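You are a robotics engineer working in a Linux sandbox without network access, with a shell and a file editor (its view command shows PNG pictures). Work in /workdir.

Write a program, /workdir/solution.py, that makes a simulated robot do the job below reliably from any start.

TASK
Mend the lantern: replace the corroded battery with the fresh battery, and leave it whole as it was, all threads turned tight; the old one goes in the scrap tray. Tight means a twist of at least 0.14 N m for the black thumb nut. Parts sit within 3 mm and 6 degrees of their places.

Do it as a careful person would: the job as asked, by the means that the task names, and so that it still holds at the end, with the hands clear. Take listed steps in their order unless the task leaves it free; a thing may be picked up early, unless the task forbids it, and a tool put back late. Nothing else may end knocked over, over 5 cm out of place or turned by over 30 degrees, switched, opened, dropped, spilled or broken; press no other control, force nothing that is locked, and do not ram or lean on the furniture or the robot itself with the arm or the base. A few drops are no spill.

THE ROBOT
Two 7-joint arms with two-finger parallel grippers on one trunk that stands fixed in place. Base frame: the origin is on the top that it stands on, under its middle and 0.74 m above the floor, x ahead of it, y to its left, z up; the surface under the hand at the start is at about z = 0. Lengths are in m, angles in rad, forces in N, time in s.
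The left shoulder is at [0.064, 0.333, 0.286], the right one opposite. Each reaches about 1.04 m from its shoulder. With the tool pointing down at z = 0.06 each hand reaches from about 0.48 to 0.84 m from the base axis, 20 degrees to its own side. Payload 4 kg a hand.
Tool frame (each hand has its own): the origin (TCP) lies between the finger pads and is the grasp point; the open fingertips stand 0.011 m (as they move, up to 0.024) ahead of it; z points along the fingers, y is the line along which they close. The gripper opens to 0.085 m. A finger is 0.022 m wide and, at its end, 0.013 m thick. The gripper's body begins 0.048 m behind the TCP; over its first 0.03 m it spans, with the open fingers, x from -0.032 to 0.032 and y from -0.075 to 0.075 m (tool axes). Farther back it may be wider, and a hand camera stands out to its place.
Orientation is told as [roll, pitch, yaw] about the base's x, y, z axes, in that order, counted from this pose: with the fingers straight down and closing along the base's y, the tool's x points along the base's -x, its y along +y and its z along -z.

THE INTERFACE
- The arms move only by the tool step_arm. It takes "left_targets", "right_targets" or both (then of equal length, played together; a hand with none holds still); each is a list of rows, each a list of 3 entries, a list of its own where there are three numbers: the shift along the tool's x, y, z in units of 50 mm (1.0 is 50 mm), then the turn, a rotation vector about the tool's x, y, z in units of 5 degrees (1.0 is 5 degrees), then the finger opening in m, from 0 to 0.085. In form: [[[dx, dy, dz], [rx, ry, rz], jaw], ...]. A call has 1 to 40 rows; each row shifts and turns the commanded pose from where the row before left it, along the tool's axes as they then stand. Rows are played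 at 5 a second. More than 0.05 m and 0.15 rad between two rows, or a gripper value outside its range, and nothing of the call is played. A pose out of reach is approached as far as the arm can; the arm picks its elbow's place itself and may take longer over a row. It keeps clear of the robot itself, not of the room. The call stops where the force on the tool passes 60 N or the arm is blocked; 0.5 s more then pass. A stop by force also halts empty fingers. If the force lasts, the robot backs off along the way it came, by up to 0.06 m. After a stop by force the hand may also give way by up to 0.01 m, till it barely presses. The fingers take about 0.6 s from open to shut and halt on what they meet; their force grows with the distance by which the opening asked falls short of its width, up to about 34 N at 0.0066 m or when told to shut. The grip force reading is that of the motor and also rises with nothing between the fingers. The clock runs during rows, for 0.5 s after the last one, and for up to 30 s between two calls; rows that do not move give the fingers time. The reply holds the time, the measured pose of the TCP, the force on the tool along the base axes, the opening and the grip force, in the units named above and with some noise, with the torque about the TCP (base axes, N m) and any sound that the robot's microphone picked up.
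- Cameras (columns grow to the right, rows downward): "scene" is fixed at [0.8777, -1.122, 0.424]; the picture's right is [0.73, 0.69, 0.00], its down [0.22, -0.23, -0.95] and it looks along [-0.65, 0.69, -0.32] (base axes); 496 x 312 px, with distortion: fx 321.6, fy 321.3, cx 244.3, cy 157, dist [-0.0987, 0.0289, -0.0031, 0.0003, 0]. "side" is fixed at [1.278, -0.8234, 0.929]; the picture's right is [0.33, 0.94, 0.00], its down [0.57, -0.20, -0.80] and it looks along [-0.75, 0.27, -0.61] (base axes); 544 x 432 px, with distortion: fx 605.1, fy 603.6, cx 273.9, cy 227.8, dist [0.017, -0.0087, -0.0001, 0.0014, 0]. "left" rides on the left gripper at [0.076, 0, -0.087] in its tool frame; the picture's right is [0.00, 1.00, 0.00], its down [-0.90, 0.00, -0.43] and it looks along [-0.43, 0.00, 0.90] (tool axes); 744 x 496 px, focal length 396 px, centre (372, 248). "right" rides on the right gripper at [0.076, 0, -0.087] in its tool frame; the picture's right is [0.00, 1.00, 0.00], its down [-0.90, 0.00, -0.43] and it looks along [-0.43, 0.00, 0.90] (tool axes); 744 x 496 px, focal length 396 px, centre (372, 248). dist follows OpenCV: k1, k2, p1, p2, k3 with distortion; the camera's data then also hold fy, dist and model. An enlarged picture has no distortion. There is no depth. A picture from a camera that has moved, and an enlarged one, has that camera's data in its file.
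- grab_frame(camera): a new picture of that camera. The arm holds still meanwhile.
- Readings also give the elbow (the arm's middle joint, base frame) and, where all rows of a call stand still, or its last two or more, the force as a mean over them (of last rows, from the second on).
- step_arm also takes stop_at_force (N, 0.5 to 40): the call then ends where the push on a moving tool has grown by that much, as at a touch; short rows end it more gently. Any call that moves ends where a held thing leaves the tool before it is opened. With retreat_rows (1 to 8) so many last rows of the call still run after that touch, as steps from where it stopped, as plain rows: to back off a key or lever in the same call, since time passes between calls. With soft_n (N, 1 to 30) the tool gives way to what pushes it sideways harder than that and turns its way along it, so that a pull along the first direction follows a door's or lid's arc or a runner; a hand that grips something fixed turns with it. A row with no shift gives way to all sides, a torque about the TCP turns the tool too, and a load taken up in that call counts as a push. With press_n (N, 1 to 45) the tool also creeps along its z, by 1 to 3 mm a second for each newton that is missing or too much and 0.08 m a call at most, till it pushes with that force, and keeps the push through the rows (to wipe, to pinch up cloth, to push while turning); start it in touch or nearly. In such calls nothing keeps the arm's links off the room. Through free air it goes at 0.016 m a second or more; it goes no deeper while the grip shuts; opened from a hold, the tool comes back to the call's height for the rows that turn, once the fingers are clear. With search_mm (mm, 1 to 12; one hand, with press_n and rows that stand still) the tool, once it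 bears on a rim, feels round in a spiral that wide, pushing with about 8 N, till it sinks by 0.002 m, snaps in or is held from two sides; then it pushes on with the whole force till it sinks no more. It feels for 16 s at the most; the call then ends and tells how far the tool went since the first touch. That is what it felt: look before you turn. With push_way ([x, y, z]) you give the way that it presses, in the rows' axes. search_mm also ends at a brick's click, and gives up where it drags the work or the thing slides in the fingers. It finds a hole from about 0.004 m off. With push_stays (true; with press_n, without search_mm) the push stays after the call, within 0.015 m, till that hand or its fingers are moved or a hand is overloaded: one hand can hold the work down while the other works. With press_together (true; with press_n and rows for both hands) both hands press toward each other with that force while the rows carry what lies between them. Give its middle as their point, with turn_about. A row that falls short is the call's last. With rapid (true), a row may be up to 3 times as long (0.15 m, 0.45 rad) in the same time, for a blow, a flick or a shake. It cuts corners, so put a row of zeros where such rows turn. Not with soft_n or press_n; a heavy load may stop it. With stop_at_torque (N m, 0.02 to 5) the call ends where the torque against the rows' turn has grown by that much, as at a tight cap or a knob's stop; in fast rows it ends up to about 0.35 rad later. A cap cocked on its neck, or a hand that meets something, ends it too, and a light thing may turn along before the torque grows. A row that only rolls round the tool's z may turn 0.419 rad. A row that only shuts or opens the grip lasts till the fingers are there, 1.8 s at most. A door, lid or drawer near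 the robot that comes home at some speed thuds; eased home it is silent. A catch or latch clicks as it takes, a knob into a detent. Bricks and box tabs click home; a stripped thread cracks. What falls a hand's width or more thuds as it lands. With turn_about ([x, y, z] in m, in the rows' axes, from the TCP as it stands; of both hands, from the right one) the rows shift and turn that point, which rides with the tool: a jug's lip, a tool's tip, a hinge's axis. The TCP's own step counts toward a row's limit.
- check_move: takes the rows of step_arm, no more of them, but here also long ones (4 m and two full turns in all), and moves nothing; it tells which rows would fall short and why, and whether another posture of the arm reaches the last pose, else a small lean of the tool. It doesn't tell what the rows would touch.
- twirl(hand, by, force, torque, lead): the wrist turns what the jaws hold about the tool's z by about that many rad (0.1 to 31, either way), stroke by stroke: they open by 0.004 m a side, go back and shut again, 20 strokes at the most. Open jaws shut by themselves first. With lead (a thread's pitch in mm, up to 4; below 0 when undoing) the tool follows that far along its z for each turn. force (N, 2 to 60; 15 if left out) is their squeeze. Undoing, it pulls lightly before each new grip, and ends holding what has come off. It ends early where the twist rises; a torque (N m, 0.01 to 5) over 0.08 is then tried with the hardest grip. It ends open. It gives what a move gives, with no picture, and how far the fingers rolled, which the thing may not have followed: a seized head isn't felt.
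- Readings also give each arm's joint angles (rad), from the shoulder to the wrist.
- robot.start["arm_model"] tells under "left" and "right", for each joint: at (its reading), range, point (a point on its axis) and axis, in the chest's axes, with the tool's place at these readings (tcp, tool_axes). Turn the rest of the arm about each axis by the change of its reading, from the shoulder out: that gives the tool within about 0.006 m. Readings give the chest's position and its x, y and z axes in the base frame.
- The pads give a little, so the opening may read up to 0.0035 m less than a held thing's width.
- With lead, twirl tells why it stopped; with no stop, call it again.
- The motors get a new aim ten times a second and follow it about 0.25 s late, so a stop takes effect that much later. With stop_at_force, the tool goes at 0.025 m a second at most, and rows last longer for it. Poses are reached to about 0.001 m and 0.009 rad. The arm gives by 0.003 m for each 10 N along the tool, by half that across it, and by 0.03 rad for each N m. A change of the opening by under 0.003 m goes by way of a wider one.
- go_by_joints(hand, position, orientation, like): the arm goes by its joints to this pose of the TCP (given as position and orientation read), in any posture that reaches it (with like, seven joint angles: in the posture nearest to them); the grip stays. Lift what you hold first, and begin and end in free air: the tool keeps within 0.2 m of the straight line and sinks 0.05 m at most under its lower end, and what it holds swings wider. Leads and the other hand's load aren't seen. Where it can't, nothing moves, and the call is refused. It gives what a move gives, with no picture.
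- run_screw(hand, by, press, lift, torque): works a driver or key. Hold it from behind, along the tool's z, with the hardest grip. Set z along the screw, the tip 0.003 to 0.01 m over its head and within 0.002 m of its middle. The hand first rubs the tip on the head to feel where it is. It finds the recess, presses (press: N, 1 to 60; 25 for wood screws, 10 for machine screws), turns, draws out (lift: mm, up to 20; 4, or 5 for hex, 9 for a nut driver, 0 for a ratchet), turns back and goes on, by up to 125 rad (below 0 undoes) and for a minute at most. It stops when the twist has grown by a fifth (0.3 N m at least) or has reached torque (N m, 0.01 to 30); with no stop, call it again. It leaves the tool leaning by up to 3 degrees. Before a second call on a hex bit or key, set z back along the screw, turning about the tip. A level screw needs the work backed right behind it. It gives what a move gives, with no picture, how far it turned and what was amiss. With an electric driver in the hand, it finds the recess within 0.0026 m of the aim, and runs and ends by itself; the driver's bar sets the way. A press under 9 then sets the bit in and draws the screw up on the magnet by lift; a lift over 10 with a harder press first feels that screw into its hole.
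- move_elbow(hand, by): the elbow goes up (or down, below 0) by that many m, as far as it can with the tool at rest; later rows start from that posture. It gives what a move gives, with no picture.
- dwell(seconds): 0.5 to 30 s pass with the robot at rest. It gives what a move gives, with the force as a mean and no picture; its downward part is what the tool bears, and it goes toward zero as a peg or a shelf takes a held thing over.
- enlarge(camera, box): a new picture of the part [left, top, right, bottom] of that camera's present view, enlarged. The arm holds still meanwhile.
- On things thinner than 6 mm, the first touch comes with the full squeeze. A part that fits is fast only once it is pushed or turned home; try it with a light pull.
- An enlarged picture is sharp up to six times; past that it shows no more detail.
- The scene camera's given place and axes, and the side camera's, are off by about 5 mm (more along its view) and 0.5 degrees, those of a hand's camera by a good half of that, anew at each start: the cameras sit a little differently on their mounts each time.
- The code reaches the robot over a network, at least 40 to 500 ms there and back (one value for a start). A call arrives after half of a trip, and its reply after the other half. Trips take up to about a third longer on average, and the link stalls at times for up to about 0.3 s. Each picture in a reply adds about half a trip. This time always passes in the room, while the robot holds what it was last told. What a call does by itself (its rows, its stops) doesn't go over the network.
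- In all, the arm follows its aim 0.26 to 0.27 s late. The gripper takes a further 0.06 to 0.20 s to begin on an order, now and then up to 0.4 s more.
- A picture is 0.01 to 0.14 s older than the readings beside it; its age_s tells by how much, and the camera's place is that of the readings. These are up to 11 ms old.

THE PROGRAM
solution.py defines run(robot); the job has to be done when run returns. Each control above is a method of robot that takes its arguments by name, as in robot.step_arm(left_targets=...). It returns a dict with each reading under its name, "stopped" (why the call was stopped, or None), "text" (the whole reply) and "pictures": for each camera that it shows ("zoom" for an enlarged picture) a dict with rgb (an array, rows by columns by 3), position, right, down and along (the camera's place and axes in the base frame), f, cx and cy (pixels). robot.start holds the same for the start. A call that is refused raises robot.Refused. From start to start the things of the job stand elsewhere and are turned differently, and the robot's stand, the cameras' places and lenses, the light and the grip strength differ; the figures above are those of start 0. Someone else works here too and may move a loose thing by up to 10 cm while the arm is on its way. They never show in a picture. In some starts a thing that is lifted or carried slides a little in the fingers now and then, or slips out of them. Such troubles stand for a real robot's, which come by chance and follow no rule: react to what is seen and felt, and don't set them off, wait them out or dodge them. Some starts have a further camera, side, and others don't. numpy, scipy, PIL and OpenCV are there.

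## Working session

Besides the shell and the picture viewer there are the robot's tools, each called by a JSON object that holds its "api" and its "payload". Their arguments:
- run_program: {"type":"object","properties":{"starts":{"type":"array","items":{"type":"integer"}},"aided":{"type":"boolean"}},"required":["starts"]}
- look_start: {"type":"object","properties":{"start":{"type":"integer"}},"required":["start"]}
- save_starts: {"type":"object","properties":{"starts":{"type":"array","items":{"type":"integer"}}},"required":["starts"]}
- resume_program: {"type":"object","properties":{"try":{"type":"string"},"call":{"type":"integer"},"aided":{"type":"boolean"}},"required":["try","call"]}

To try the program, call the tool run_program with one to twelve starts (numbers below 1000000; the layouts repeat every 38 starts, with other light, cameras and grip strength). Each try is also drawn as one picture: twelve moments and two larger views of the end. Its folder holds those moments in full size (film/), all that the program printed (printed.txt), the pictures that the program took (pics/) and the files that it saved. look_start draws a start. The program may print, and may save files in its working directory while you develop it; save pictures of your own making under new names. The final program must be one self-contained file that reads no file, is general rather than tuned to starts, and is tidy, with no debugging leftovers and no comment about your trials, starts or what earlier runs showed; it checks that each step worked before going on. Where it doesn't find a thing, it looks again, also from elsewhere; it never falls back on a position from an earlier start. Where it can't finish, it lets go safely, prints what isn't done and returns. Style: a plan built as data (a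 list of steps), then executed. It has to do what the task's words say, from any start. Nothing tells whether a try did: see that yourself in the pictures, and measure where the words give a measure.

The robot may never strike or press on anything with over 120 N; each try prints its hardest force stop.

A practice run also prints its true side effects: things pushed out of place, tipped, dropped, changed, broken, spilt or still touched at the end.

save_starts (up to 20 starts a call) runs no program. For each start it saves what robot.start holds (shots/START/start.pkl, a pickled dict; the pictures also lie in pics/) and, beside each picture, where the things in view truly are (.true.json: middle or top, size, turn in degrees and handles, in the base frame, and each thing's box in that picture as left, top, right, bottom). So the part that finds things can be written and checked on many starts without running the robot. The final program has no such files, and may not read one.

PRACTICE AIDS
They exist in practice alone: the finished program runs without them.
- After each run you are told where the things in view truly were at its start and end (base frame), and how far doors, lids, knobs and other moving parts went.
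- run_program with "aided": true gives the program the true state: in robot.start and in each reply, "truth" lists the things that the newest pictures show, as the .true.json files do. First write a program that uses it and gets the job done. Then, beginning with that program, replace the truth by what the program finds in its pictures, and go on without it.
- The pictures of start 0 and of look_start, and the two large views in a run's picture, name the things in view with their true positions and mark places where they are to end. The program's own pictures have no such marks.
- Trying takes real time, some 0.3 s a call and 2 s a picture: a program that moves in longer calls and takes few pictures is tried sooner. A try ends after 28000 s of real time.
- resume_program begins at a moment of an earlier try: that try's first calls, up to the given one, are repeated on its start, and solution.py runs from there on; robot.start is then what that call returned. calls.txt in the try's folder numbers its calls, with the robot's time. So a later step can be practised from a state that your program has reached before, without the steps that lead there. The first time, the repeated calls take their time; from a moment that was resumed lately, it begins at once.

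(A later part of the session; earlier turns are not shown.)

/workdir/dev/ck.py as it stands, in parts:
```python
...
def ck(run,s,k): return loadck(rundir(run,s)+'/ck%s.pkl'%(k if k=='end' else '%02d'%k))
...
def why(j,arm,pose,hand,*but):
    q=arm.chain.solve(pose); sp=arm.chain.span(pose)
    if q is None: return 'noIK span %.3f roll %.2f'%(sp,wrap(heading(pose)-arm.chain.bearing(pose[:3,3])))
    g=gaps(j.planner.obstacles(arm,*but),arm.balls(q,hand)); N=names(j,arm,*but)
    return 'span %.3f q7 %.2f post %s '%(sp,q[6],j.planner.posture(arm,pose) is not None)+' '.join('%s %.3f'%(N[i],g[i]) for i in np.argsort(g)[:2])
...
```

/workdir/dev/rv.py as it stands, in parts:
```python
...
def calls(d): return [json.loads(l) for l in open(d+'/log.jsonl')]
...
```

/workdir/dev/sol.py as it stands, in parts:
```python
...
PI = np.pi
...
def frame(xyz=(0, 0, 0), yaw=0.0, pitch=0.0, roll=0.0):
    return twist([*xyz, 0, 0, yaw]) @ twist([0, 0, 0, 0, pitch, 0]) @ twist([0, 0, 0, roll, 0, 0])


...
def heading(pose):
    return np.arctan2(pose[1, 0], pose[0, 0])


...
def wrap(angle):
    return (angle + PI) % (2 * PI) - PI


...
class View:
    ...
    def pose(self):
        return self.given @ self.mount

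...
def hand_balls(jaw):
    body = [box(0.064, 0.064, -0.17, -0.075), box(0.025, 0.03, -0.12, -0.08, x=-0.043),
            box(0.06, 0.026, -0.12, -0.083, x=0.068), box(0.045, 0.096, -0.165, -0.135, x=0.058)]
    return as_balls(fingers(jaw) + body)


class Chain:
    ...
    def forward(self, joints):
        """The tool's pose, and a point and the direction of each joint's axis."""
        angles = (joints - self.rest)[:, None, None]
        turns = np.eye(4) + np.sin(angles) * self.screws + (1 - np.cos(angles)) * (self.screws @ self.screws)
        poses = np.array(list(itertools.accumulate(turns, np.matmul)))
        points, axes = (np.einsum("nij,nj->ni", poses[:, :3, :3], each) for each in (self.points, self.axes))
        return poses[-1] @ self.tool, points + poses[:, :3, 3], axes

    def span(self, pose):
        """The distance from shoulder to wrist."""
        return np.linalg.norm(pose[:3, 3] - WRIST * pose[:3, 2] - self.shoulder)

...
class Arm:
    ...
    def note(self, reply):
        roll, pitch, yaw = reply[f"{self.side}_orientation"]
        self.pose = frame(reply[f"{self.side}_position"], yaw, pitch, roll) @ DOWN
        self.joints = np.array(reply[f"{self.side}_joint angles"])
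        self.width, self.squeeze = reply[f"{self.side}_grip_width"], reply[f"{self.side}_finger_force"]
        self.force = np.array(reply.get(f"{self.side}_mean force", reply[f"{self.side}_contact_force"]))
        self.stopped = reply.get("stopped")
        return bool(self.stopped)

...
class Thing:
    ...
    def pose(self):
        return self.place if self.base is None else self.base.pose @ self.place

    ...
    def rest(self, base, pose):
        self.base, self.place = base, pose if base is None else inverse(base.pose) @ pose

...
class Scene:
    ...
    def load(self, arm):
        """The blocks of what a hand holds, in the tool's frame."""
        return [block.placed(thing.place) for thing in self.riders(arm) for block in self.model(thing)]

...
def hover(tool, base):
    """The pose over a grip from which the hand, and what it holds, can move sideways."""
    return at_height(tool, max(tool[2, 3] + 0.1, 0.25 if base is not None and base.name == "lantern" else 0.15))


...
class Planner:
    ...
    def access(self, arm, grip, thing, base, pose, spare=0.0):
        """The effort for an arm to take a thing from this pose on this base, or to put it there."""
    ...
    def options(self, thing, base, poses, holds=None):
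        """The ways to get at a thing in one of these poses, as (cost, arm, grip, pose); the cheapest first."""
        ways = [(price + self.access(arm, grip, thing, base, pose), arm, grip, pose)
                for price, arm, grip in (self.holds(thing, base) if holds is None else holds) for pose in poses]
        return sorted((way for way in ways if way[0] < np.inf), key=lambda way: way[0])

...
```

{"api": "run_program", "payload": {"starts": [136,137,138,139,140,141,142,143,144,145,146,147], "aided": false}}

```text
start 136: the program ran to its end; ended at 2167 s after 649 calls; force stops 0; side effects: none; picture: runs/034_start136/film.png
truly, at the start (base frame, m): red lantern body middle [0.206, -0.235, 0.08], turned -13.0 degrees; fresh battery middle [0.489, -0.398, 0.024], turned -107.0 degrees; white lamp deck middle [0.206, -0.235, 0.101], turned -13.0 degrees; clear lantern globe middle [0.206, -0.235, 0.107], turned -13.0 degrees; red lantern hood middle [0.206, -0.235, 0.159], turned -13.0 degrees; black thumb nut middle [0.144, -0.22, 0.161], turned -13.0 degrees; black thumb nut middle [0.269, -0.25, 0.161], turned -13.0 degrees; scrap top [0.419, -0.616, 0.004], turned -64.0 degrees; leaflet middle [0.379, -0.004, 0.133], turned -44.0 degrees; scrap tray middle [0.419, -0.616, 0.016], turned -64.0 degrees
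truly, at the end (base frame, m): red lantern body middle [0.214, -0.236, 0.08], turned -13.0 degrees; fresh battery middle [0.214, -0.235, 0.029], turned -13.0 degrees; white lamp deck middle [0.213, -0.236, 0.101], turned -13.0 degrees; clear lantern globe middle [0.214, -0.237, 0.107], turned -14.0 degrees; red lantern hood middle [0.214, -0.236, 0.159], turned -14.0 degrees; black thumb nut middle [0.151, -0.221, 0.161], turned -117.0 degrees; black thumb nut middle [0.276, -0.25, 0.161], turned -28.0 degrees; corroded battery middle [0.421, -0.615, 0.028], turned -5.0 degrees; scrap top [0.419, -0.616, 0.004], turned -64.0 degrees; leaflet middle [0.379, -0.004, 0.133], turned -44.0 degrees
To find the things on it: the leaflet is not to be seen.
The lantern is mended.

start 137: the program ran to its end; ended at 1925 s after 594 calls; force stops 0; side effects: none; picture: runs/034_start137/film.png
truly, at the start (base frame, m): red lantern body middle [0.172, -0.087, 0.08], turned 130.0 degrees; fresh battery middle [0.014, -0.181, 0.024], turned 118.0 degrees; white lamp deck middle [0.172, -0.087, 0.101], turned 130.0 degrees; clear lantern globe middle [0.172, -0.087, 0.107], turned 130.0 degrees; red lantern hood middle [0.172, -0.087, 0.159], turned 130.0 degrees; black thumb nut middle [0.213, -0.136, 0.161], turned 130.0 degrees; black thumb nut middle [0.131, -0.038, 0.161], turned 130.0 degrees; scrap top [0.213, 0.134, 0.004], turned 62.0 degrees
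truly, at the end (base frame, m): red lantern body middle [0.166, -0.087, 0.08], turned 126.0 degrees; fresh battery middle [0.166, -0.087, 0.029], turned 127.0 degrees; white lamp deck middle [0.166, -0.086, 0.101], turned 126.0 degrees; clear lantern globe middle [0.166, -0.086, 0.107], turned 126.0 degrees; red lantern hood middle [0.166, -0.087, 0.159], turned 126.0 degrees; black thumb nut middle [0.204, -0.139, 0.161], turned -52.0 degrees; black thumb nut middle [0.128, -0.036, 0.161], turned 136.0 degrees; corroded battery middle [0.213, 0.134, 0.028], turned 122.0 degrees; scrap top [0.213, 0.134, 0.004], turned 62.0 degrees
The lantern is mended.

start 138: the program ran to its end; ended at 1776 s after 620 calls; force stops 0; side effects: none; picture: runs/034_start138/film.png
truly, at the start (base frame, m): red lantern body middle [0.182, -0.001, 0.08], turned 38.0 degrees; fresh battery middle [0.122, 0.175, 0.024], turned -90.0 degrees; white lamp deck middle [0.182, -0.001, 0.101], turned 38.0 degrees; clear lantern globe middle [0.182, -0.001, 0.107], turned 38.0 degrees; red lantern hood middle [0.182, -0.001, 0.159], turned 38.0 degrees; black thumb nut middle [0.132, -0.04, 0.161], turned 38.0 degrees; black thumb nut middle [0.233, 0.038, 0.161], turned 38.0 degrees; scrap top [0.254, 0.323, 0.004], turned 88.0 degrees; scrap tray middle [0.254, 0.323, 0.016], turned 88.0 degrees
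truly, at the end (base frame, m): red lantern body middle [0.185, -0.004, 0.08], turned 39.0 degrees; fresh battery middle [0.185, -0.005, 0.029], turned 39.0 degrees; white lamp deck middle [0.184, -0.005, 0.101], turned 39.0 degrees; clear lantern globe middle [0.185, -0.005, 0.107], turned 39.0 degrees; red lantern hood middle [0.186, -0.004, 0.159], turned 39.0 degrees; black thumb nut middle [0.135, -0.045, 0.161], turned 170.0 degrees; black thumb nut middle [0.234, 0.036, 0.161], turned -155.0 degrees; corroded battery middle [0.255, 0.322, 0.028], turned -32.0 degrees; scrap top [0.254, 0.323, 0.004], turned 88.0 degrees
The lantern is mended.

start 139: the program ran to its end; ended at 2263 s after 712 calls; force stops 0; side effects: none; picture: runs/034_start139/film.png
truly, at the start (base frame, m): red lantern body middle [0.131, -0.184, 0.08], turned -67.0 degrees; fresh battery middle [-0.071, -0.186, 0.024], turned 138.0 degrees; white lamp deck middle [0.131, -0.184, 0.101], turned -67.0 degrees; clear lantern globe middle [0.131, -0.184, 0.107], turned -67.0 degrees; red lantern hood middle [0.131, -0.184, 0.159], turned -67.0 degrees; black thumb nut middle [0.107, -0.125, 0.161], turned -67.0 degrees; black thumb nut middle [0.156, -0.243, 0.161], turned -67.0 degrees; scrap top [0.202, -0.414, 0.004], turned -43.0 degrees; leaflet middle [0.343, -0.053, 0.133], turned -32.0 degrees; scrap tray middle [0.202, -0.414, 0.016], turned -43.0 degrees
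truly, at the end (base frame, m): red lantern body middle [0.135, -0.183, 0.08], turned -68.0 degrees; fresh battery middle [0.134, -0.183, 0.029], turned -68.0 degrees; white lamp deck middle [0.134, -0.183, 0.101], turned -68.0 degrees; clear lantern globe middle [0.134, -0.183, 0.107], turned -68.0 degrees; red lantern hood middle [0.136, -0.183, 0.159], turned -68.0 degrees; black thumb nut middle [0.111, -0.123, 0.161], turned 138.0 degrees; black thumb nut middle [0.158, -0.242, 0.161], turned 122.0 degrees; corroded battery middle [0.202, -0.414, 0.028], turned 137.0 degrees; scrap top [0.202, -0.414, 0.004], turned -43.0 degrees; leaflet middle [0.343, -0.053, 0.133], turned -32.0 degrees
The lantern is mended.

start 140: the program ran to its end; ended at 1792 s after 618 calls; force stops 0; side effects: none; picture: runs/034_start140/film.png
truly, at the start (base frame, m): red lantern body middle [0.168, 0.067, 0.08], turned 64.0 degrees; fresh battery middle [0.106, 0.534, 0.024], turned -77.0 degrees; white lamp deck middle [0.168, 0.067, 0.101], turned 64.0 degrees; clear lantern globe middle [0.168, 0.067, 0.107], turned 64.0 degrees; red lantern hood middle [0.168, 0.067, 0.159], turned 64.0 degrees; black thumb nut middle [0.141, 0.009, 0.161], turned 64.0 degrees; black thumb nut middle [0.196, 0.124, 0.161], turned 64.0 degrees; scrap top [0.193, 0.303, 0.004], turned -88.0 degrees
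truly, at the end (base frame, m): red lantern body middle [0.168, 0.068, 0.08], turned 67.0 degrees; fresh battery middle [0.167, 0.068, 0.029], turned 67.0 degrees; white lamp deck middle [0.168, 0.068, 0.101], turned 67.0 degrees; clear lantern globe middle [0.169, 0.068, 0.107], turned 67.0 degrees; red lantern hood middle [0.168, 0.067, 0.159], turned 66.0 degrees; black thumb nut middle [0.142, 0.009, 0.161], turned 116.0 degrees; black thumb nut middle [0.193, 0.126, 0.161], turned 175.0 degrees; corroded battery middle [0.194, 0.302, 0.028], turned -28.0 degrees; scrap top [0.193, 0.303, 0.004], turned -88.0 degrees
To scrap the corroded battery: the corroded battery is not between the fingers.
The lantern is mended.

start 141: the program ran to its end; ended at 1872 s after 609 calls; force stops 0; side effects: none; picture: runs/034_start141/film.png
truly, at the start (base frame, m): red lantern body middle [0.18, -0.251, 0.08], turned -57.0 degrees; fresh battery middle [0.245, -0.419, 0.024], turned 87.0 degrees; white lamp deck middle [0.18, -0.251, 0.101], turned -57.0 degrees; clear lantern globe middle [0.18, -0.251, 0.107], turned -57.0 degrees; red lantern hood middle [0.18, -0.251, 0.159], turned -57.0 degrees; black thumb nut middle [0.146, -0.197, 0.161], turned -57.0 degrees; black thumb nut middle [0.215, -0.305, 0.161], turned -57.0 degrees; scrap top [0.398, -0.547, 0.004], turned -61.0 degrees; leaflet middle [0.395, -0.114, 0.133], turned -27.0 degrees; scrap tray middle [0.398, -0.547, 0.016], turned -61.0 degrees
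truly, at the end (base frame, m): red lantern body middle [0.179, -0.248, 0.08], turned -57.0 degrees; fresh battery middle [0.179, -0.248, 0.029], turned -57.0 degrees; white lamp deck middle [0.179, -0.249, 0.101], turned -57.0 degrees; clear lantern globe middle [0.178, -0.249, 0.107], turned -57.0 degrees; red lantern hood middle [0.179, -0.25, 0.159], turned -58.0 degrees; black thumb nut middle [0.144, -0.195, 0.161], turned 146.0 degrees; black thumb nut middle [0.213, -0.302, 0.161], turned 24.0 degrees; corroded battery middle [0.401, -0.548, 0.028], turned -1.0 degrees; scrap top [0.398, -0.547, 0.004], turned -61.0 degrees
The lantern is mended.

start 142: the program ran to its end; ended at 2234 s after 1007 calls; force stops 0; side effects: none; picture: runs/034_start142/film.png
truly, at the start (base frame, m): red lantern body middle [0.25, -0.242, 0.08], turned -40.0 degrees; fresh battery middle [0.424, -0.342, 0.024], turned 53.0 degrees; white lamp deck middle [0.25, -0.242, 0.101], turned -40.0 degrees; clear lantern globe middle [0.25, -0.242, 0.107], turned -40.0 degrees; red lantern hood middle [0.25, -0.242, 0.159], turned -40.0 degrees; black thumb nut middle [0.202, -0.2, 0.161], turned -40.0 degrees; black thumb nut middle [0.299, -0.283, 0.161], turned -40.0 degrees; scrap top [0.336, -0.557, 0.004], turned -35.0 degrees; leaflet middle [0.428, -0.074, 0.133], turned -40.0 degrees; scrap tray middle [0.336, -0.557, 0.016], turned -35.0 degrees
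truly, at the end (base frame, m): red lantern body middle [0.286, -0.182, 0.08], turned -34.0 degrees; fresh battery middle [0.286, -0.183, 0.029], turned -34.0 degrees; yellow hold-down bar middle [0.452, -0.4, 0.007], turned -100.0 degrees; white lamp deck middle [0.65, -0.375, 0.033], turned -50.0 degrees; clear lantern globe middle [0.151, 0.075, 0.035], turned 32.0 degrees; red lantern hood middle [0.525, -0.576, 0.022], turned 64.0 degrees; black thumb nut middle [0.076, 0.153, 0.009], turned 104.0 degrees; black thumb nut middle [0.576, -0.45, 0.009], turned -42.0 degrees; corroded battery middle [0.336, -0.556, 0.028], turned -94.0 degrees; scrap top [0.336, -0.557, 0.004], turned -35.0 degrees
To put back the bar: no grip takes the bar to the lantern.
To put back the bar: no grip takes the bar to the lantern.
To put back the bar: no grip takes the bar to the lantern.
To put back the bar: no grip takes the bar to the lantern.
To put back the bar: no grip takes the bar to the lantern.
To put back the bar: no grip takes the bar to the lantern.
To put back the bar: no grip takes the bar to the lantern.
To put back the bar: no grip takes the bar to the lantern.
Not done: put back the bar; put back the deck; put back the globe; put back the hood; screw on the second nut; screw on the first nut; tighten the first nut; tighten the second nut; return the lantern to its place; take the hands away.

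start 143: the program ran to its end; ended at 2151 s after 654 calls; force stops 0; side effects: none; picture: runs/034_start143/film.png
truly, at the start (base frame, m): red lantern body middle [0.274, -0.398, 0.08], turned -32.0 degrees; fresh battery middle [0.186, -0.201, 0.024], turned -142.0 degrees; white lamp deck middle [0.274, -0.398, 0.101], turned -32.0 degrees; clear lantern globe middle [0.274, -0.398, 0.107], turned -32.0 degrees; red lantern hood middle [0.274, -0.398, 0.159], turned -32.0 degrees; black thumb nut middle [0.22, -0.364, 0.161], turned -32.0 degrees; black thumb nut middle [0.329, -0.431, 0.161], turned -32.0 degrees; scrap top [0.473, -0.558, 0.004], turned -26.0 degrees; leaflet middle [0.456, -0.193, 0.133], turned -50.0 degrees; scrap tray middle [0.473, -0.558, 0.016], turned -26.0 degrees
truly, at the end (base frame, m): red lantern body middle [0.272, -0.397, 0.08], turned -32.0 degrees; fresh battery middle [0.272, -0.397, 0.029], turned -32.0 degrees; white lamp deck middle [0.272, -0.396, 0.101], turned -32.0 degrees; clear lantern globe middle [0.272, -0.396, 0.107], turned -36.0 degrees; red lantern hood middle [0.271, -0.396, 0.159], turned -32.0 degrees; black thumb nut middle [0.217, -0.363, 0.161], turned -46.0 degrees; black thumb nut middle [0.326, -0.43, 0.161], turned -125.0 degrees; corroded battery middle [0.473, -0.561, 0.028], turned -86.0 degrees; scrap top [0.473, -0.558, 0.004], turned -26.0 degrees
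To put back the deck: the deck has moved.
The lantern is mended.

start 144: the program ran to its end; ended at 2229 s after 746 calls; force stops 0; side effects: none; picture: runs/034_start144/film.png
truly, at the start (base frame, m): red lantern body middle [0.165, -0.246, 0.08], turned -44.0 degrees; fresh battery middle [0.374, -0.324, 0.024], turned -138.0 degrees; white lamp deck middle [0.165, -0.246, 0.101], turned -44.0 degrees; clear lantern globe middle [0.165, -0.246, 0.107], turned -44.0 degrees; red lantern hood middle [0.165, -0.246, 0.159], turned -44.0 degrees; black thumb nut middle [0.119, -0.202, 0.161], turned -44.0 degrees; black thumb nut middle [0.212, -0.291, 0.161], turned -44.0 degrees; scrap top [0.249, -0.482, 0.004], turned -84.0 degrees; leaflet middle [0.41, -0.073, 0.133], turned -44.0 degrees; scrap tray middle [0.249, -0.482, 0.016], turned -84.0 degrees
truly, at the end (base frame, m): red lantern body middle [0.166, -0.244, 0.08], turned -43.0 degrees; fresh battery middle [0.167, -0.245, 0.029], turned -43.0 degrees; white lamp deck middle [0.166, -0.245, 0.101], turned -43.0 degrees; clear lantern globe middle [0.166, -0.245, 0.107], turned -43.0 degrees; red lantern hood middle [0.167, -0.245, 0.159], turned -43.0 degrees; black thumb nut middle [0.119, -0.201, 0.161], turned 119.0 degrees; black thumb nut middle [0.213, -0.288, 0.161], turned -29.0 degrees; corroded battery middle [0.248, -0.481, 0.028], turned -24.0 degrees; scrap top [0.249, -0.482, 0.004], turned -84.0 degrees
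To find the things on it: the leaflet is not to be seen.
The lantern is mended.

start 145: the program ran to its end; ended at 1639 s after 386 calls; force stops 0; side effects: ln thumb nut0 on the floor; picture: runs/034_start145/film.png
truly, at the start (base frame, m): red lantern body middle [0.165, -0.24, 0.08], turned -61.0 degrees; fresh battery middle [0.347, -0.331, 0.024], turned -128.0 degrees; white lamp deck middle [0.165, -0.24, 0.101], turned -61.0 degrees; clear lantern globe middle [0.165, -0.24, 0.107], turned -61.0 degrees; red lantern hood middle [0.165, -0.24, 0.159], turned -61.0 degrees; black thumb nut middle [0.134, -0.184, 0.161], turned -61.0 degrees; black thumb nut middle [0.196, -0.296, 0.161], turned -61.0 degrees; scrap top [0.321, -0.551, 0.004], turned -59.0 degrees; scrap tray middle [0.321, -0.551, 0.016], turned -59.0 degrees; leaflet middle [0.302, 0.069, 0.133], turned -38.0 degrees
truly, at the end (base frame, m): red lantern body middle [0.238, -0.116, 0.08], turned -36.0 degrees; fresh battery middle [0.347, -0.331, 0.024], turned -128.0 degrees; white lamp deck middle [0.238, -0.117, 0.101], turned -36.0 degrees; clear lantern globe middle [0.238, -0.117, 0.107], turned -35.0 degrees; red lantern hood middle [0.239, -0.117, 0.159], turned -35.0 degrees; black thumb nut middle [-0.315, 0.609, -0.729], turned 129.0 degrees; black thumb nut middle [0.551, -0.25, 0.009], turned -17.0 degrees; scrap top [0.321, -0.551, 0.004], turned -59.0 degrees; leaflet middle [0.302, 0.069, 0.133], turned -38.0 degrees
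To take off the second nut: stopped (right hand): the held thing left the tool; the commanded pose is now the measured one.
To take off the second nut: the second nut is not to be seen.
To take off the second nut: the second nut is not to be seen.
To take off the second nut: the second nut is not to be seen.
To take off the second nut: the second nut is not to be seen.
To take off the second nut: the second nut is not to be seen.
To take off the second nut: the second nut is not to be seen.
To take off the second nut: the second nut is not to be seen.
Not done: take off the second nut; take off the hood; take off the globe; take off the deck; see which way the battery lies; take out the bar; scrap the corroded battery; put in the fresh battery; put back the bar; put back the deck; put back the globe; put back the hood; screw on the second nut; screw on the first nut; tighten the first nut; tighten the second nut; return the lantern to its place; take the hands away.

start 146: the program ran to its end; ended at 2277 s after 769 calls; force stops 0; side effects: none; picture: runs/034_start146/film.png
truly, at the start (base frame, m): red lantern body middle [0.149, -0.132, 0.08], turned 127.0 degrees; fresh battery middle [0.025, 0.098, 0.024], turned -4.0 degrees; white lamp deck middle [0.149, -0.132, 0.101], turned 127.0 degrees; clear lantern globe middle [0.149, -0.132, 0.107], turned 127.0 degrees; red lantern hood middle [0.149, -0.132, 0.159], turned 127.0 degrees; black thumb nut middle [0.187, -0.183, 0.161], turned 127.0 degrees; black thumb nut middle [0.11, -0.08, 0.161], turned 127.0 degrees; scrap top [0.218, 0.069, 0.004], turned 92.0 degrees
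truly, at the end (base frame, m): red lantern body middle [0.149, -0.128, 0.08], turned 126.0 degrees; fresh battery middle [0.149, -0.128, 0.029], turned 126.0 degrees; white lamp deck middle [0.149, -0.128, 0.101], turned 126.0 degrees; clear lantern globe middle [0.15, -0.128, 0.107], turned 126.0 degrees; red lantern hood middle [0.15, -0.128, 0.159], turned 126.0 degrees; black thumb nut middle [0.187, -0.179, 0.161], turned -24.0 degrees; black thumb nut middle [0.111, -0.076, 0.161], turned -87.0 degrees; corroded battery middle [0.217, 0.069, 0.028], turned 151.0 degrees; scrap top [0.218, 0.069, 0.004], turned 92.0 degrees
To put back the hood: the hood has moved.
The lantern is mended.

start 147: the program ran to its end; ended at 2140 s after 681 calls; force stops 0; side effects: none; picture: runs/034_start147/film.png
truly, at the start (base frame, m): red lantern body middle [0.199, -0.312, 0.08], turned 113.0 degrees; fresh battery middle [-0.019, -0.208, 0.024], turned 161.0 degrees; white lamp deck middle [0.199, -0.312, 0.101], turned 113.0 degrees; clear lantern globe middle [0.199, -0.312, 0.107], turned 113.0 degrees; red lantern hood middle [0.199, -0.312, 0.159], turned 113.0 degrees; black thumb nut middle [0.223, -0.371, 0.161], turned 113.0 degrees; black thumb nut middle [0.174, -0.253, 0.161], turned 113.0 degrees; scrap top [0.205, 0.136, 0.004], turned 89.0 degrees
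truly, at the end (base frame, m): red lantern body middle [0.199, -0.313, 0.08], turned 112.0 degrees; fresh battery middle [0.199, -0.314, 0.029], turned 112.0 degrees; white lamp deck middle [0.2, -0.313, 0.101], turned 112.0 degrees; clear lantern globe middle [0.2, -0.313, 0.107], turned 112.0 degrees; red lantern hood middle [0.2, -0.313, 0.159], turned 113.0 degrees; black thumb nut middle [0.223, -0.372, 0.161], turned 132.0 degrees; black thumb nut middle [0.175, -0.254, 0.161], turned -76.0 degrees; corroded battery middle [0.203, 0.137, 0.028], turned 149.0 degrees; scrap top [0.205, 0.136, 0.004], turned 89.0 degrees
To find the things on it: the lantern is not to be seen.
The lantern is mended.
```

```bash
cd /workdir; ls runs/034_start142 runs/034_start142/pics | head -20; wc -l runs/034_start142/calls.txt; sed -n '330,345p' runs/034_start142/calls.txt | cut -c1-260; cat runs/034_start142/pics/$(ls runs/034_start142/pics | grep json | sed -n 70p)
```

```text
runs/034_start142:
calls.txt
film
film.png
pics
printed.txt
solution.py

runs/034_start142/pics:
000_left.json
000_left.png
000_right.json
000_right.png
000_scene.json
000_scene.png
000_side.json
000_side.png
001_left.json
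001_left.png
002_right.json
1007 runs/034_start142/calls.txt
330 1003.1 s step_arm
331 1003.2 s grab_frame
332 1004.7 s step_arm
333 1007.8 s step_arm
334 1008.1 s grab_frame
335 1012.4 s go_by_joints
336 1017.1 s go_by_joints
337 1018.8 s go_by_joints
338 1018.9 s grab_frame
339 1025.6 s step_arm
340 1025.7 s grab_frame
341 1027.3 s step_arm
342 1028.4 s step_arm
343 1029.4 s step_arm
344 1030.5 s step_arm
345 1033.2 s step_arm
{"position": [0.3538, -0.2582, 0.2744], "right": [-0.9978, 0.0666, -0.0013], "down": [0.0596, 0.9006, 0.4305], "along": [0.0299, 0.4295, -0.9026], "f": 395.9, "cx": 372.0, "cy": 248.0, "age_s": 0.025}
```

View /workdir/runs/034_start142/film.png

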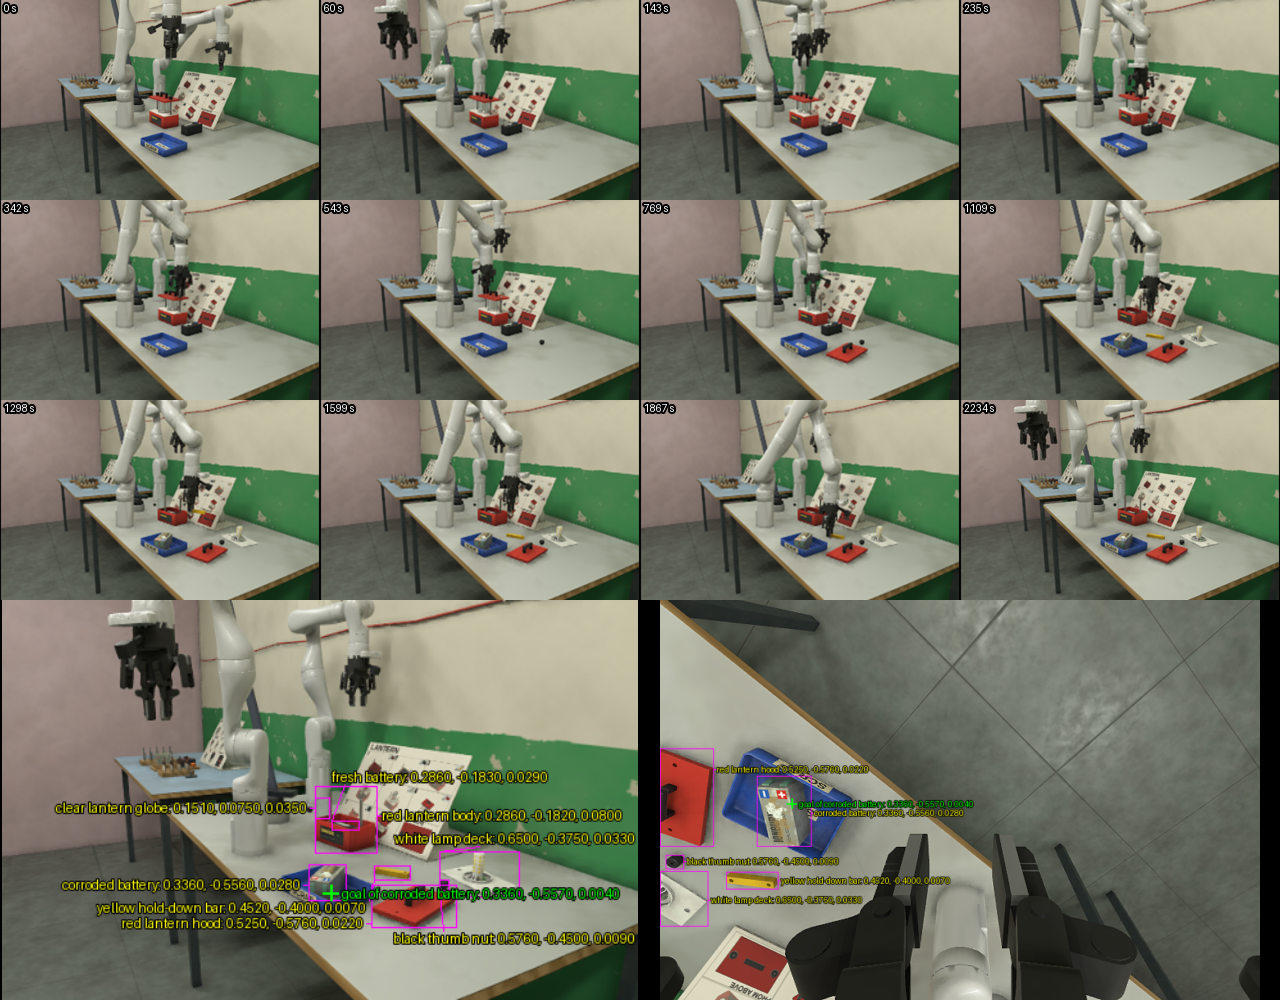

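```bash
cd /workdir/dev; ls -d ../runs/*_start{28,66,104}; cat > b6.py <<'E'
from ck import *
j=ck(30,104,13); s=j.scene; arm=j.planner.worker; bar=j.things['bar']; L=j.lantern
print(arm.side,L.pose[:3,3],np.degrees(heading(L.pose)),'leaflet',j.things['leaflet'].pose[:3,3],bar.seat[:3,3],np.degrees(heading(bar.seat)))
flip=abs(wrap(heading(L.pose)-np.radians(-34)))>PI/2
L.place=frame((0.286,-0.182,0),np.radians(-34)+PI*flip)
for n,p,y in (('bar',(0.452,-0.4),-10),('deck',(0.65,-0.375),-50),('globe',(0.151,0.075),0),('hood',(0.525,-0.576),64),('first nut',(0.076,0.153),0),('second nut',(0.576,-0.45),0)):
    j.things[n].rest(None,frame((*p,0),np.radians(y)))
for g in bar.grips:
    tool=L.pose@bar.seat@g
    print(j.planner.access(arm,g,bar,L,L.pose@bar.seat), why(j,arm,tool,hand_balls(bar.opening),bar,L),'|',why(j,arm,hover(tool,L),hand_balls(bar.opening),bar,L))
print([(round(w[0],2),w[1].side,[k for k,g in enumerate(bar.grips+bar.spare_grips) if g is w[2]]) for w in j.planner.options(bar,None,[bar.pose])])
E
python b6.py; cd ..; ls runs/034_start142/pics | grep png | wc -l; python - <<'E'
import json,glob
for f in sorted(glob.glob('/workdir/runs/034_start142/pics/*.json'))[72:100]:
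    p=json.load(open(f)); print(f[-15:],p['position'],p['along'])
E
```

```text
../runs/026_start28
../runs/029_start66
../runs/030_start104
left [ 0.231 -0.18   0.   ] -39.51916335439962 leaflet [ 0.48  -0.226 -0.   ] [-0.032  0.     0.052] 90.0
0.0512522369142121 span 0.528 q7 1.03 post True leaflet2 0.051 tray0 0.070 | span 0.586 q7 1.03 post True tray0 0.070 tray1 0.070
0.21751938571594343 span 0.559 q7 -2.20 post True tray0 0.070 tray1 0.070 | span 0.614 q7 -2.20 post True tray0 0.070 tray1 0.070
[(np.float64(0.4), 'right', [1]), (np.float64(0.58), 'right', [3]), (np.float64(0.64), 'right', [5]), (np.float64(1.13), 'right', [9]), (np.float64(2.21), 'right', [13])]
243
/320_right.json [0.2899, -0.1248, 0.1654] [-0.2423, -0.3542, -0.9033]
/326_right.json [0.291, -0.1231, 0.3368] [-0.2371, -0.364, -0.9007]
/330_right.json [0.5248, -0.4199, 0.2297] [-0.4388, -0.2514, -0.8627]
/338_right.json [0.2871, -0.4848, 0.2392] [-0.1299, -0.4109, -0.9024]
/341_right.json [0.3575, -0.2296, 0.3292] [-0.4252, 0.2978, -0.8547]
/344_right.json [0.3585, -0.2281, 0.1719] [-0.4298, 0.2858, -0.8564]
/346_right.json [0.3586, -0.2306, 0.1371] [-0.4321, 0.2931, -0.8529]
/352_right.json [0.357, -0.2301, 0.3285] [-0.4245, 0.2957, -0.8558]
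/355_right.json [0.3271, -0.6405, 0.2373] [0.0466, 0.5081, -0.86]
/363_right.json [0.3504, -0.6295, 0.2581] [-0.0833, 0.4185, -0.9045]
/366_right.json [0.3527, -0.2572, 0.2746] [0.0289, 0.4278, -0.9034]
/369_right.json [0.4755, -0.2732, 0.2324] [-0.311, -0.4143, -0.8554]
/373_right.json [0.474, -0.2743, 0.167] [-0.3111, -0.4145, -0.8552]
/377_right.json [0.4752, -0.2741, 0.1324] [-0.3109, -0.4144, -0.8553]
/380_right.json [0.4739, -0.2732, 0.2321] [-0.3137, -0.4144, -0.8542]
/384_right.json [0.3594, -0.2303, 0.3289] [-0.4259, 0.2857, -0.8585]
/386_right.json [0.3588, -0.2318, 0.1922] [-0.4186, 0.2886, -0.8611]
/395_right.json [0.359, -0.2309, 0.1566] [-0.4241, 0.2901, -0.8579]
/402_right.json [0.359, -0.233, 0.3234] [-0.4635, 0.3232, -0.825]
/405_right.json [0.3407, -0.2402, 0.2745] [-0.288, 0.3213, -0.9021]
/407_right.json [0.5171, -0.4255, 0.2363] [-0.378, -0.2087, -0.902]
/410_right.json [0.518, -0.4257, 0.1406] [-0.374, -0.2096, -0.9034]
/412_right.json [0.5177, -0.4247, 0.1145] [-0.374, -0.2095, -0.9035]
/416_right.json [0.5152, -0.4271, 0.2373] [-0.3754, -0.2064, -0.9036]
/418_right.json [0.4933, -0.4079, 0.2394] [-0.3928, 0.069, -0.917]
/425_right.json [0.4964, -0.4067, 0.2368] [-0.4222, 0.074, -0.9035]
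/429_right.json [0.4962, -0.4107, 0.1405] [-0.4225, 0.0774, -0.9031]
/433_right.json [0.496, -0.4081, 0.1147] [-0.4231, 0.0775, -0.9028]
```

```bash
cd /workdir/dev; sed -i 's/^j=ck(30,104,13); s=j.scene; arm=j.planner.worker/j=ck(30,104,13); s=j.scene; arm=j.planner.worker=s.arms[1]/' b6.py; cat >> b6.py <<'E'
print('---- both ways round')
for t in (0,PI):
  for g in bar.grips:
    tool=L.pose@frame(yaw=t)@bar.seat@g
    print(t,tool[:3,3],j.planner.access(arm,g,bar,L,L.pose@frame(yaw=t)@bar.seat), why(j,arm,tool,hand_balls(bar.opening),bar,L),'|',why(j,arm,hover(tool,L),hand_balls(bar.opening),bar,L))
E
python b6.py; cd ..; python - <<'E'
import json,glob,cv2,numpy as np
F=sorted(glob.glob('/workdir/runs/034_start142/pics/*.json'))
for f in F[60:73]:
    p=json.load(open(f)); print(f[-15:],p['position'],p['along'])
ims=[cv2.resize(cv2.imread('/workdir/runs/034_start142/pics/%d_right.png'%n),(600,400)) for n in (320,326,412,416,418,425)]
cv2.imwrite('/workdir/pics/t.png',np.vstack([np.hstack(ims[i:i+2]) for i in (0,2,4)]))
E
```

```text
right [ 0.231 -0.18   0.   ] -39.51916335439962 leaflet [ 0.48  -0.226 -0.   ] [-0.032  0.     0.052] 90.0
1.6011026970076179 span 0.304 q7 -2.88 post True leaflet2 0.051 tray0 0.070 | span 0.397 q7 -2.88 post True tray0 0.070 tray1 0.070
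0.9484470466348177 span 0.255 q7 0.33 post True tray0 0.070 tray1 0.070 | span 0.360 q7 0.33 post True tray0 0.070 tray1 0.070
[(np.float64(0.0), 'right', [1]), (np.float64(0.18), 'right', [3]), (np.float64(0.24), 'right', [5]), (np.float64(0.73), 'right', [9]), (np.float64(1.81), 'right', [13])]
---- both ways round
0 [ 0.276 -0.141  0.079] 1.6011026970076179 span 0.304 q7 -2.88 post True leaflet2 0.051 tray0 0.070 | span 0.397 q7 -2.88 post True tray0 0.070 tray1 0.070
0 [ 0.244 -0.188  0.079] 0.9484470466348177 span 0.255 q7 0.33 post True tray0 0.070 tray1 0.070 | span 0.360 q7 0.33 post True tray0 0.070 tray1 0.070
3.141592653589793 [ 0.296 -0.223  0.079] 0.3095536340629314 span 0.279 q7 0.56 post True tray0 0.070 tray1 0.070 | span 0.378 q7 0.56 post True tray0 0.070 tray1 0.070
3.141592653589793 [ 0.328 -0.176  0.079] 1.1947793885481761 span 0.325 q7 -2.68 post True leaflet2 0.045 tray0 0.070 | span 0.413 q7 -2.68 post True tray0 0.070 tray1 0.070
/266_right.json [0.3623, -0.1665, 0.2698] [-0.4223, -0.0817, -0.9028]
/269_right.json [0.3635, -0.1676, 0.2223] [-0.4224, -0.0814, -0.9028]
/274_right.json [0.3627, -0.1679, 0.3387] [-0.4216, -0.0814, -0.9031]
/278_right.json [0.1657, 0.1503, 0.2493] [-0.0898, -0.4226, -0.9018]
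/286_right.json [0.3513, -0.2254, 0.337] [-0.3552, 0.2454, -0.902]
/289_right.json [0.3508, -0.2256, 0.2631] [-0.3535, 0.2368, -0.905]
/293_right.json [0.3534, -0.223, 0.2154] [-0.3563, 0.244, -0.902]
/300_right.json [0.3513, -0.2257, 0.336] [-0.3549, 0.245, -0.9023]
/304_right.json [0.6968, -0.432, 0.2489] [-0.2721, 0.3298, -0.904]
/313_right.json [0.3538, -0.2582, 0.2744] [0.0299, 0.4295, -0.9026]
/315_right.json [0.2884, -0.1253, 0.3374] [-0.2418, -0.3544, -0.9033]
/318_right.json [0.2894, -0.1232, 0.1915] [-0.2424, -0.3545, -0.903]
/320_right.json [0.2899, -0.1248, 0.1654] [-0.2423, -0.3542, -0.9033]
```

View /workdir/pics/t.png

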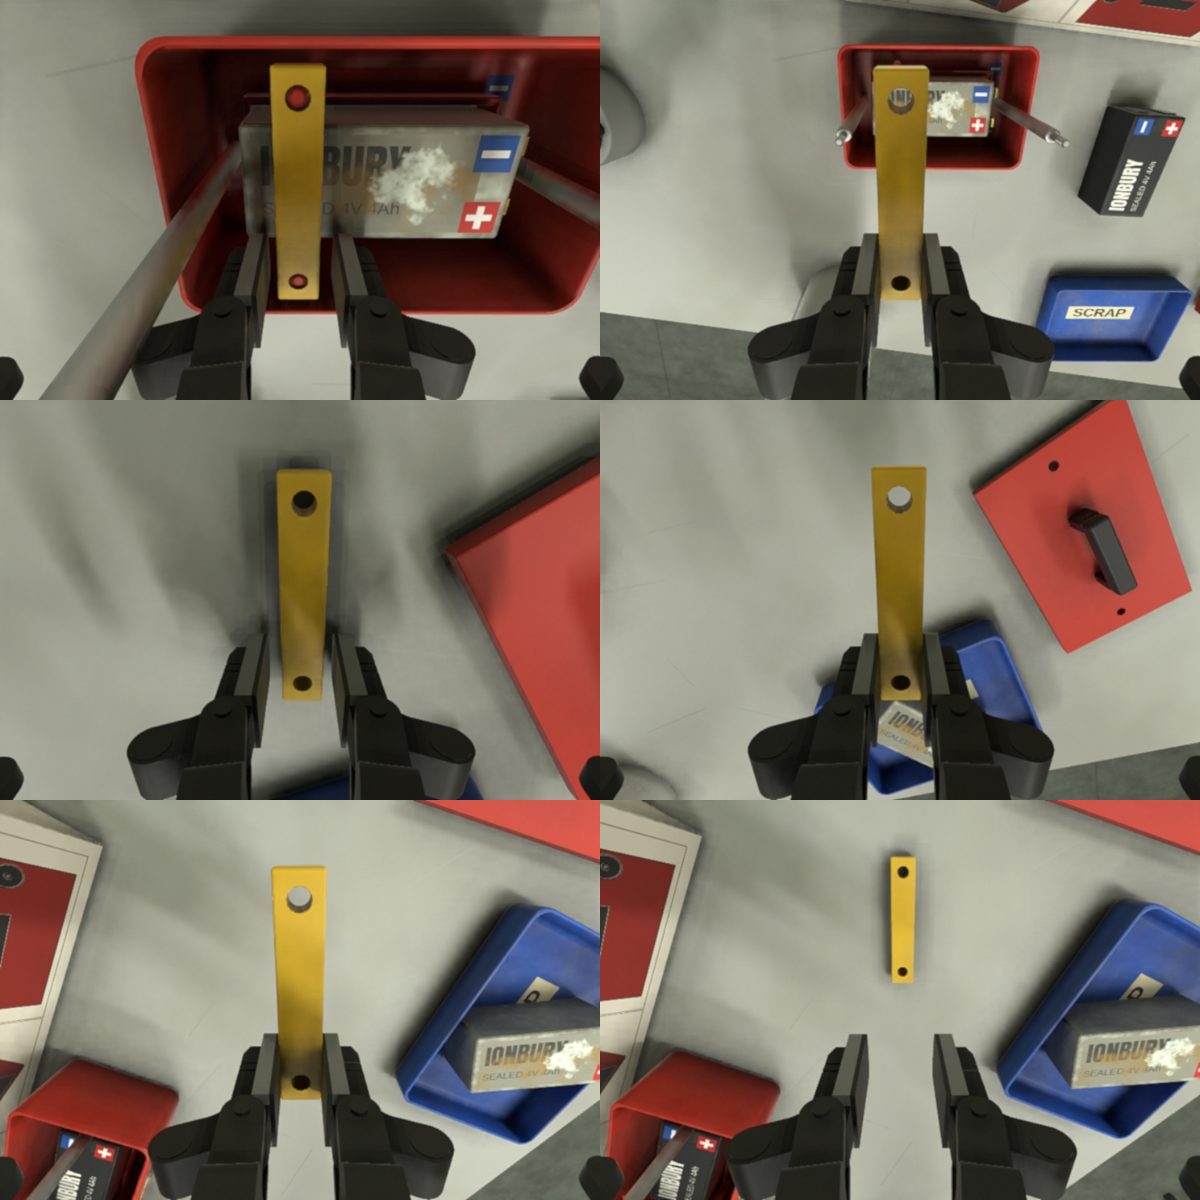

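```bash
cd /workdir/dev; cat > b7.py <<'E'
from ck import *
j=ck(30,104,13); arm=j.scene.arms[1]; c=arm.chain
print(c.range)
for q4 in (c.range[3,0],c.range[3,1],2.4,2.45,2.5,2.55,2.6,2.65,0.8,0.7,0.6,0.5,0.4):
    q=np.array([0,0.2,0,q4,0,1,0]); print(round(q4,3),round(c.span(c.forward(q)[0]),4))
import glob
best=[]
for d in glob.glob('/workdir/runs/03[0-3]_*')+glob.glob('/workdir/runs/029_*'):
    m=(9,);M=(0,)
    for cc in calls(d):
        r=cc['reply']
        for s,a in zip(('left','right'),j.scene.arms):
            if s+'_joint angles' in r:
                q=r[s+'_joint angles']; m=min(m,(-q[3],cc['n'],cc['where'][-30:]))
    best.append((m,d[-12:]))
print(sorted(best)[:6])
E
python b7.py; grep -n "SPANS" ../src/*.py | cut -c1-150; cd ..; sed -n '165,200p' runs/034_start145/calls.txt | tr '\n' ';'; python - <<'E'
import json,glob
F=sorted(glob.glob('/workdir/runs/034_start145/pics/*.json'))
print()
for f in F[26:46]:
    p=json.load(open(f)); print(f[-15:],p['position'],p['along'])
E
```

```text
[[-3.054  3.054]
 [-2.199  2.199]
 [-3.054  3.054]
 [ 0.035  2.531]
 [-3.054  3.054]
 [-2.042  2.042]
 [-3.054  3.054]]
0.035 0.7346
2.531 0.2436
2.4 0.2846
2.45 0.2689
2.5 0.2532
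2.55 0.2376
2.6 0.2222
2.65 0.207
0.8 0.6782
0.7 0.6913
0.6 0.7027
0.5 0.7125
0.4 0.7205
[((-2.515, 428, 'in>bring>put>travel>move>swing'), '/030_start95'), ((-2.503, 315, 'put_in>bring>put>release>grip'), '/029_start56'), ((-2.501, 125, 'et_aside>put>travel>move>swing'), '030_start110'), ((-2.498, 178, 'et_aside>put>travel>move>swing'), '030_start100'), ((-2.494, 282, 'ke>calibrate>travel>move>swing'), '/030_start64'), ((-2.494, 323, 'et_aside>put>travel>move>swing'), '030_start101')]
../src/d_body.py:8:SPANS = 0.252, 0.705
../src/d_body.py:80:        if not SPANS[0] < self.span(pose) < SPANS[1]:
../src/f_planner.py:116:            worst = max(worst, 0.05 * roll + 1.5 * ramp(roll, 2.15, 2.9) + ramp(span, 0.29, SPANS[0])
../src/f_planner.py:117:                        + ramp(span, 0.63, SPANS[1]) + ramp(gap, margin + 0.025, margin))
../src/f_planner.py:239:        if not SPANS[0] < arm.chain.span(tool) < SPANS[1] or carry(tool, hand[:, :3])[:, 2].min() < 0:
165 666.5 s step_arm;166 667.8 s step_arm;167 669.3 s step_arm;168 671.9 s step_arm;169 672.1 s grab_frame;170 681.4 s go_by_joints;171 683.1 s go_by_joints;172 683.2 s grab_frame;173 686.8 s go_by_joints;174 686.9 s grab_frame;175 698.0 s go_by_joints;176 698.1 s grab_frame;177 709.4 s go_by_joints;178 709.6 s grab_frame;179 725.1 s go_by_joints;180 731.8 s go_by_joints;181 731.9 s grab_frame;182 738.1 s go_by_joints;183 741.9 s go_by_joints;184 745.5 s go_by_joints;185 749.1 s go_by_joints;186 750.2 s go_by_joints;187 750.3 s grab_frame;188 753.5 s go_by_joints;189 757.1 s go_by_joints;190 760.6 s go_by_joints;191 764.4 s go_by_joints;192 764.5 s grab_frame;193 770.0 s go_by_joints;194 772.8 s go_by_joints;195 773.0 s grab_frame;196 778.5 s go_by_joints;197 778.7 s grab_frame;198 811.2 s go_by_joints;199 814.0 s go_by_joints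;200 815.6 s go_by_joints;
/087_right.json [0.2429, -0.0383, 0.3475] [-0.004, -0.4278, -0.9039]
/089_right.json [0.1653, -0.1023, 0.4271] [0.4251, -0.0739, -0.9022]
/092_right.json [0.3003, -0.2346, 0.3647] [-0.0465, 0.43, -0.9016]
/095_right.json [0.301, -0.2345, 0.297] [-0.0477, 0.4286, -0.9023]
/097_right.json [0.3005, -0.2336, 0.2653] [-0.0484, 0.4284, -0.9023]
/145_right.json [0.2194, -0.1253, 0.3737] [0.3961, -0.1652, -0.9033]
/148_right.json [0.627, -0.2367, 0.2355] [-0.4247, -0.0681, -0.9028]
/156_right.json [0.2336, -0.1432, 0.3656] [-0.2275, 0.3662, -0.9023]
/159_right.json [0.2329, -0.1437, 0.2965] [-0.2423, 0.3545, -0.9031]
/161_right.json [0.2327, -0.1438, 0.2644] [-0.2377, 0.3629, -0.901]
/207_right.json [0.1112, -0.0857, 0.3745] [0.4281, 0.0379, -0.9029]
/210_right.json [0.009, 0.222, 0.2236] [0.0399, -0.4288, -0.9025]
/212_right.json [0.1414, 0.1296, 0.2241] [-0.2997, -0.3052, -0.9039]
/215_right.json [-0.1161, 0.1906, 0.3046] [0.3477, -0.2573, -0.9016]
/217_right.json [0.0165, 0.0393, 0.3036] [0.3874, 0.1945, -0.9012]
/220_right.json [0.2774, -0.4009, 0.4954] [0.1812, 0.3943, -0.9009]
s/227_left.json [-0.237, 0.2911, 0.4965] [0.3411, -0.2635, -0.9024]
/232_right.json [0.1051, -0.6266, 0.4963] [0.2507, 0.3522, -0.9017]
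/235_right.json [0.4725, -0.2323, 0.4959] [0.0111, 0.4321, -0.9017]
/238_right.json [0.4504, -0.0219, 0.4964] [-0.421, 0.0835, -0.9032]
```

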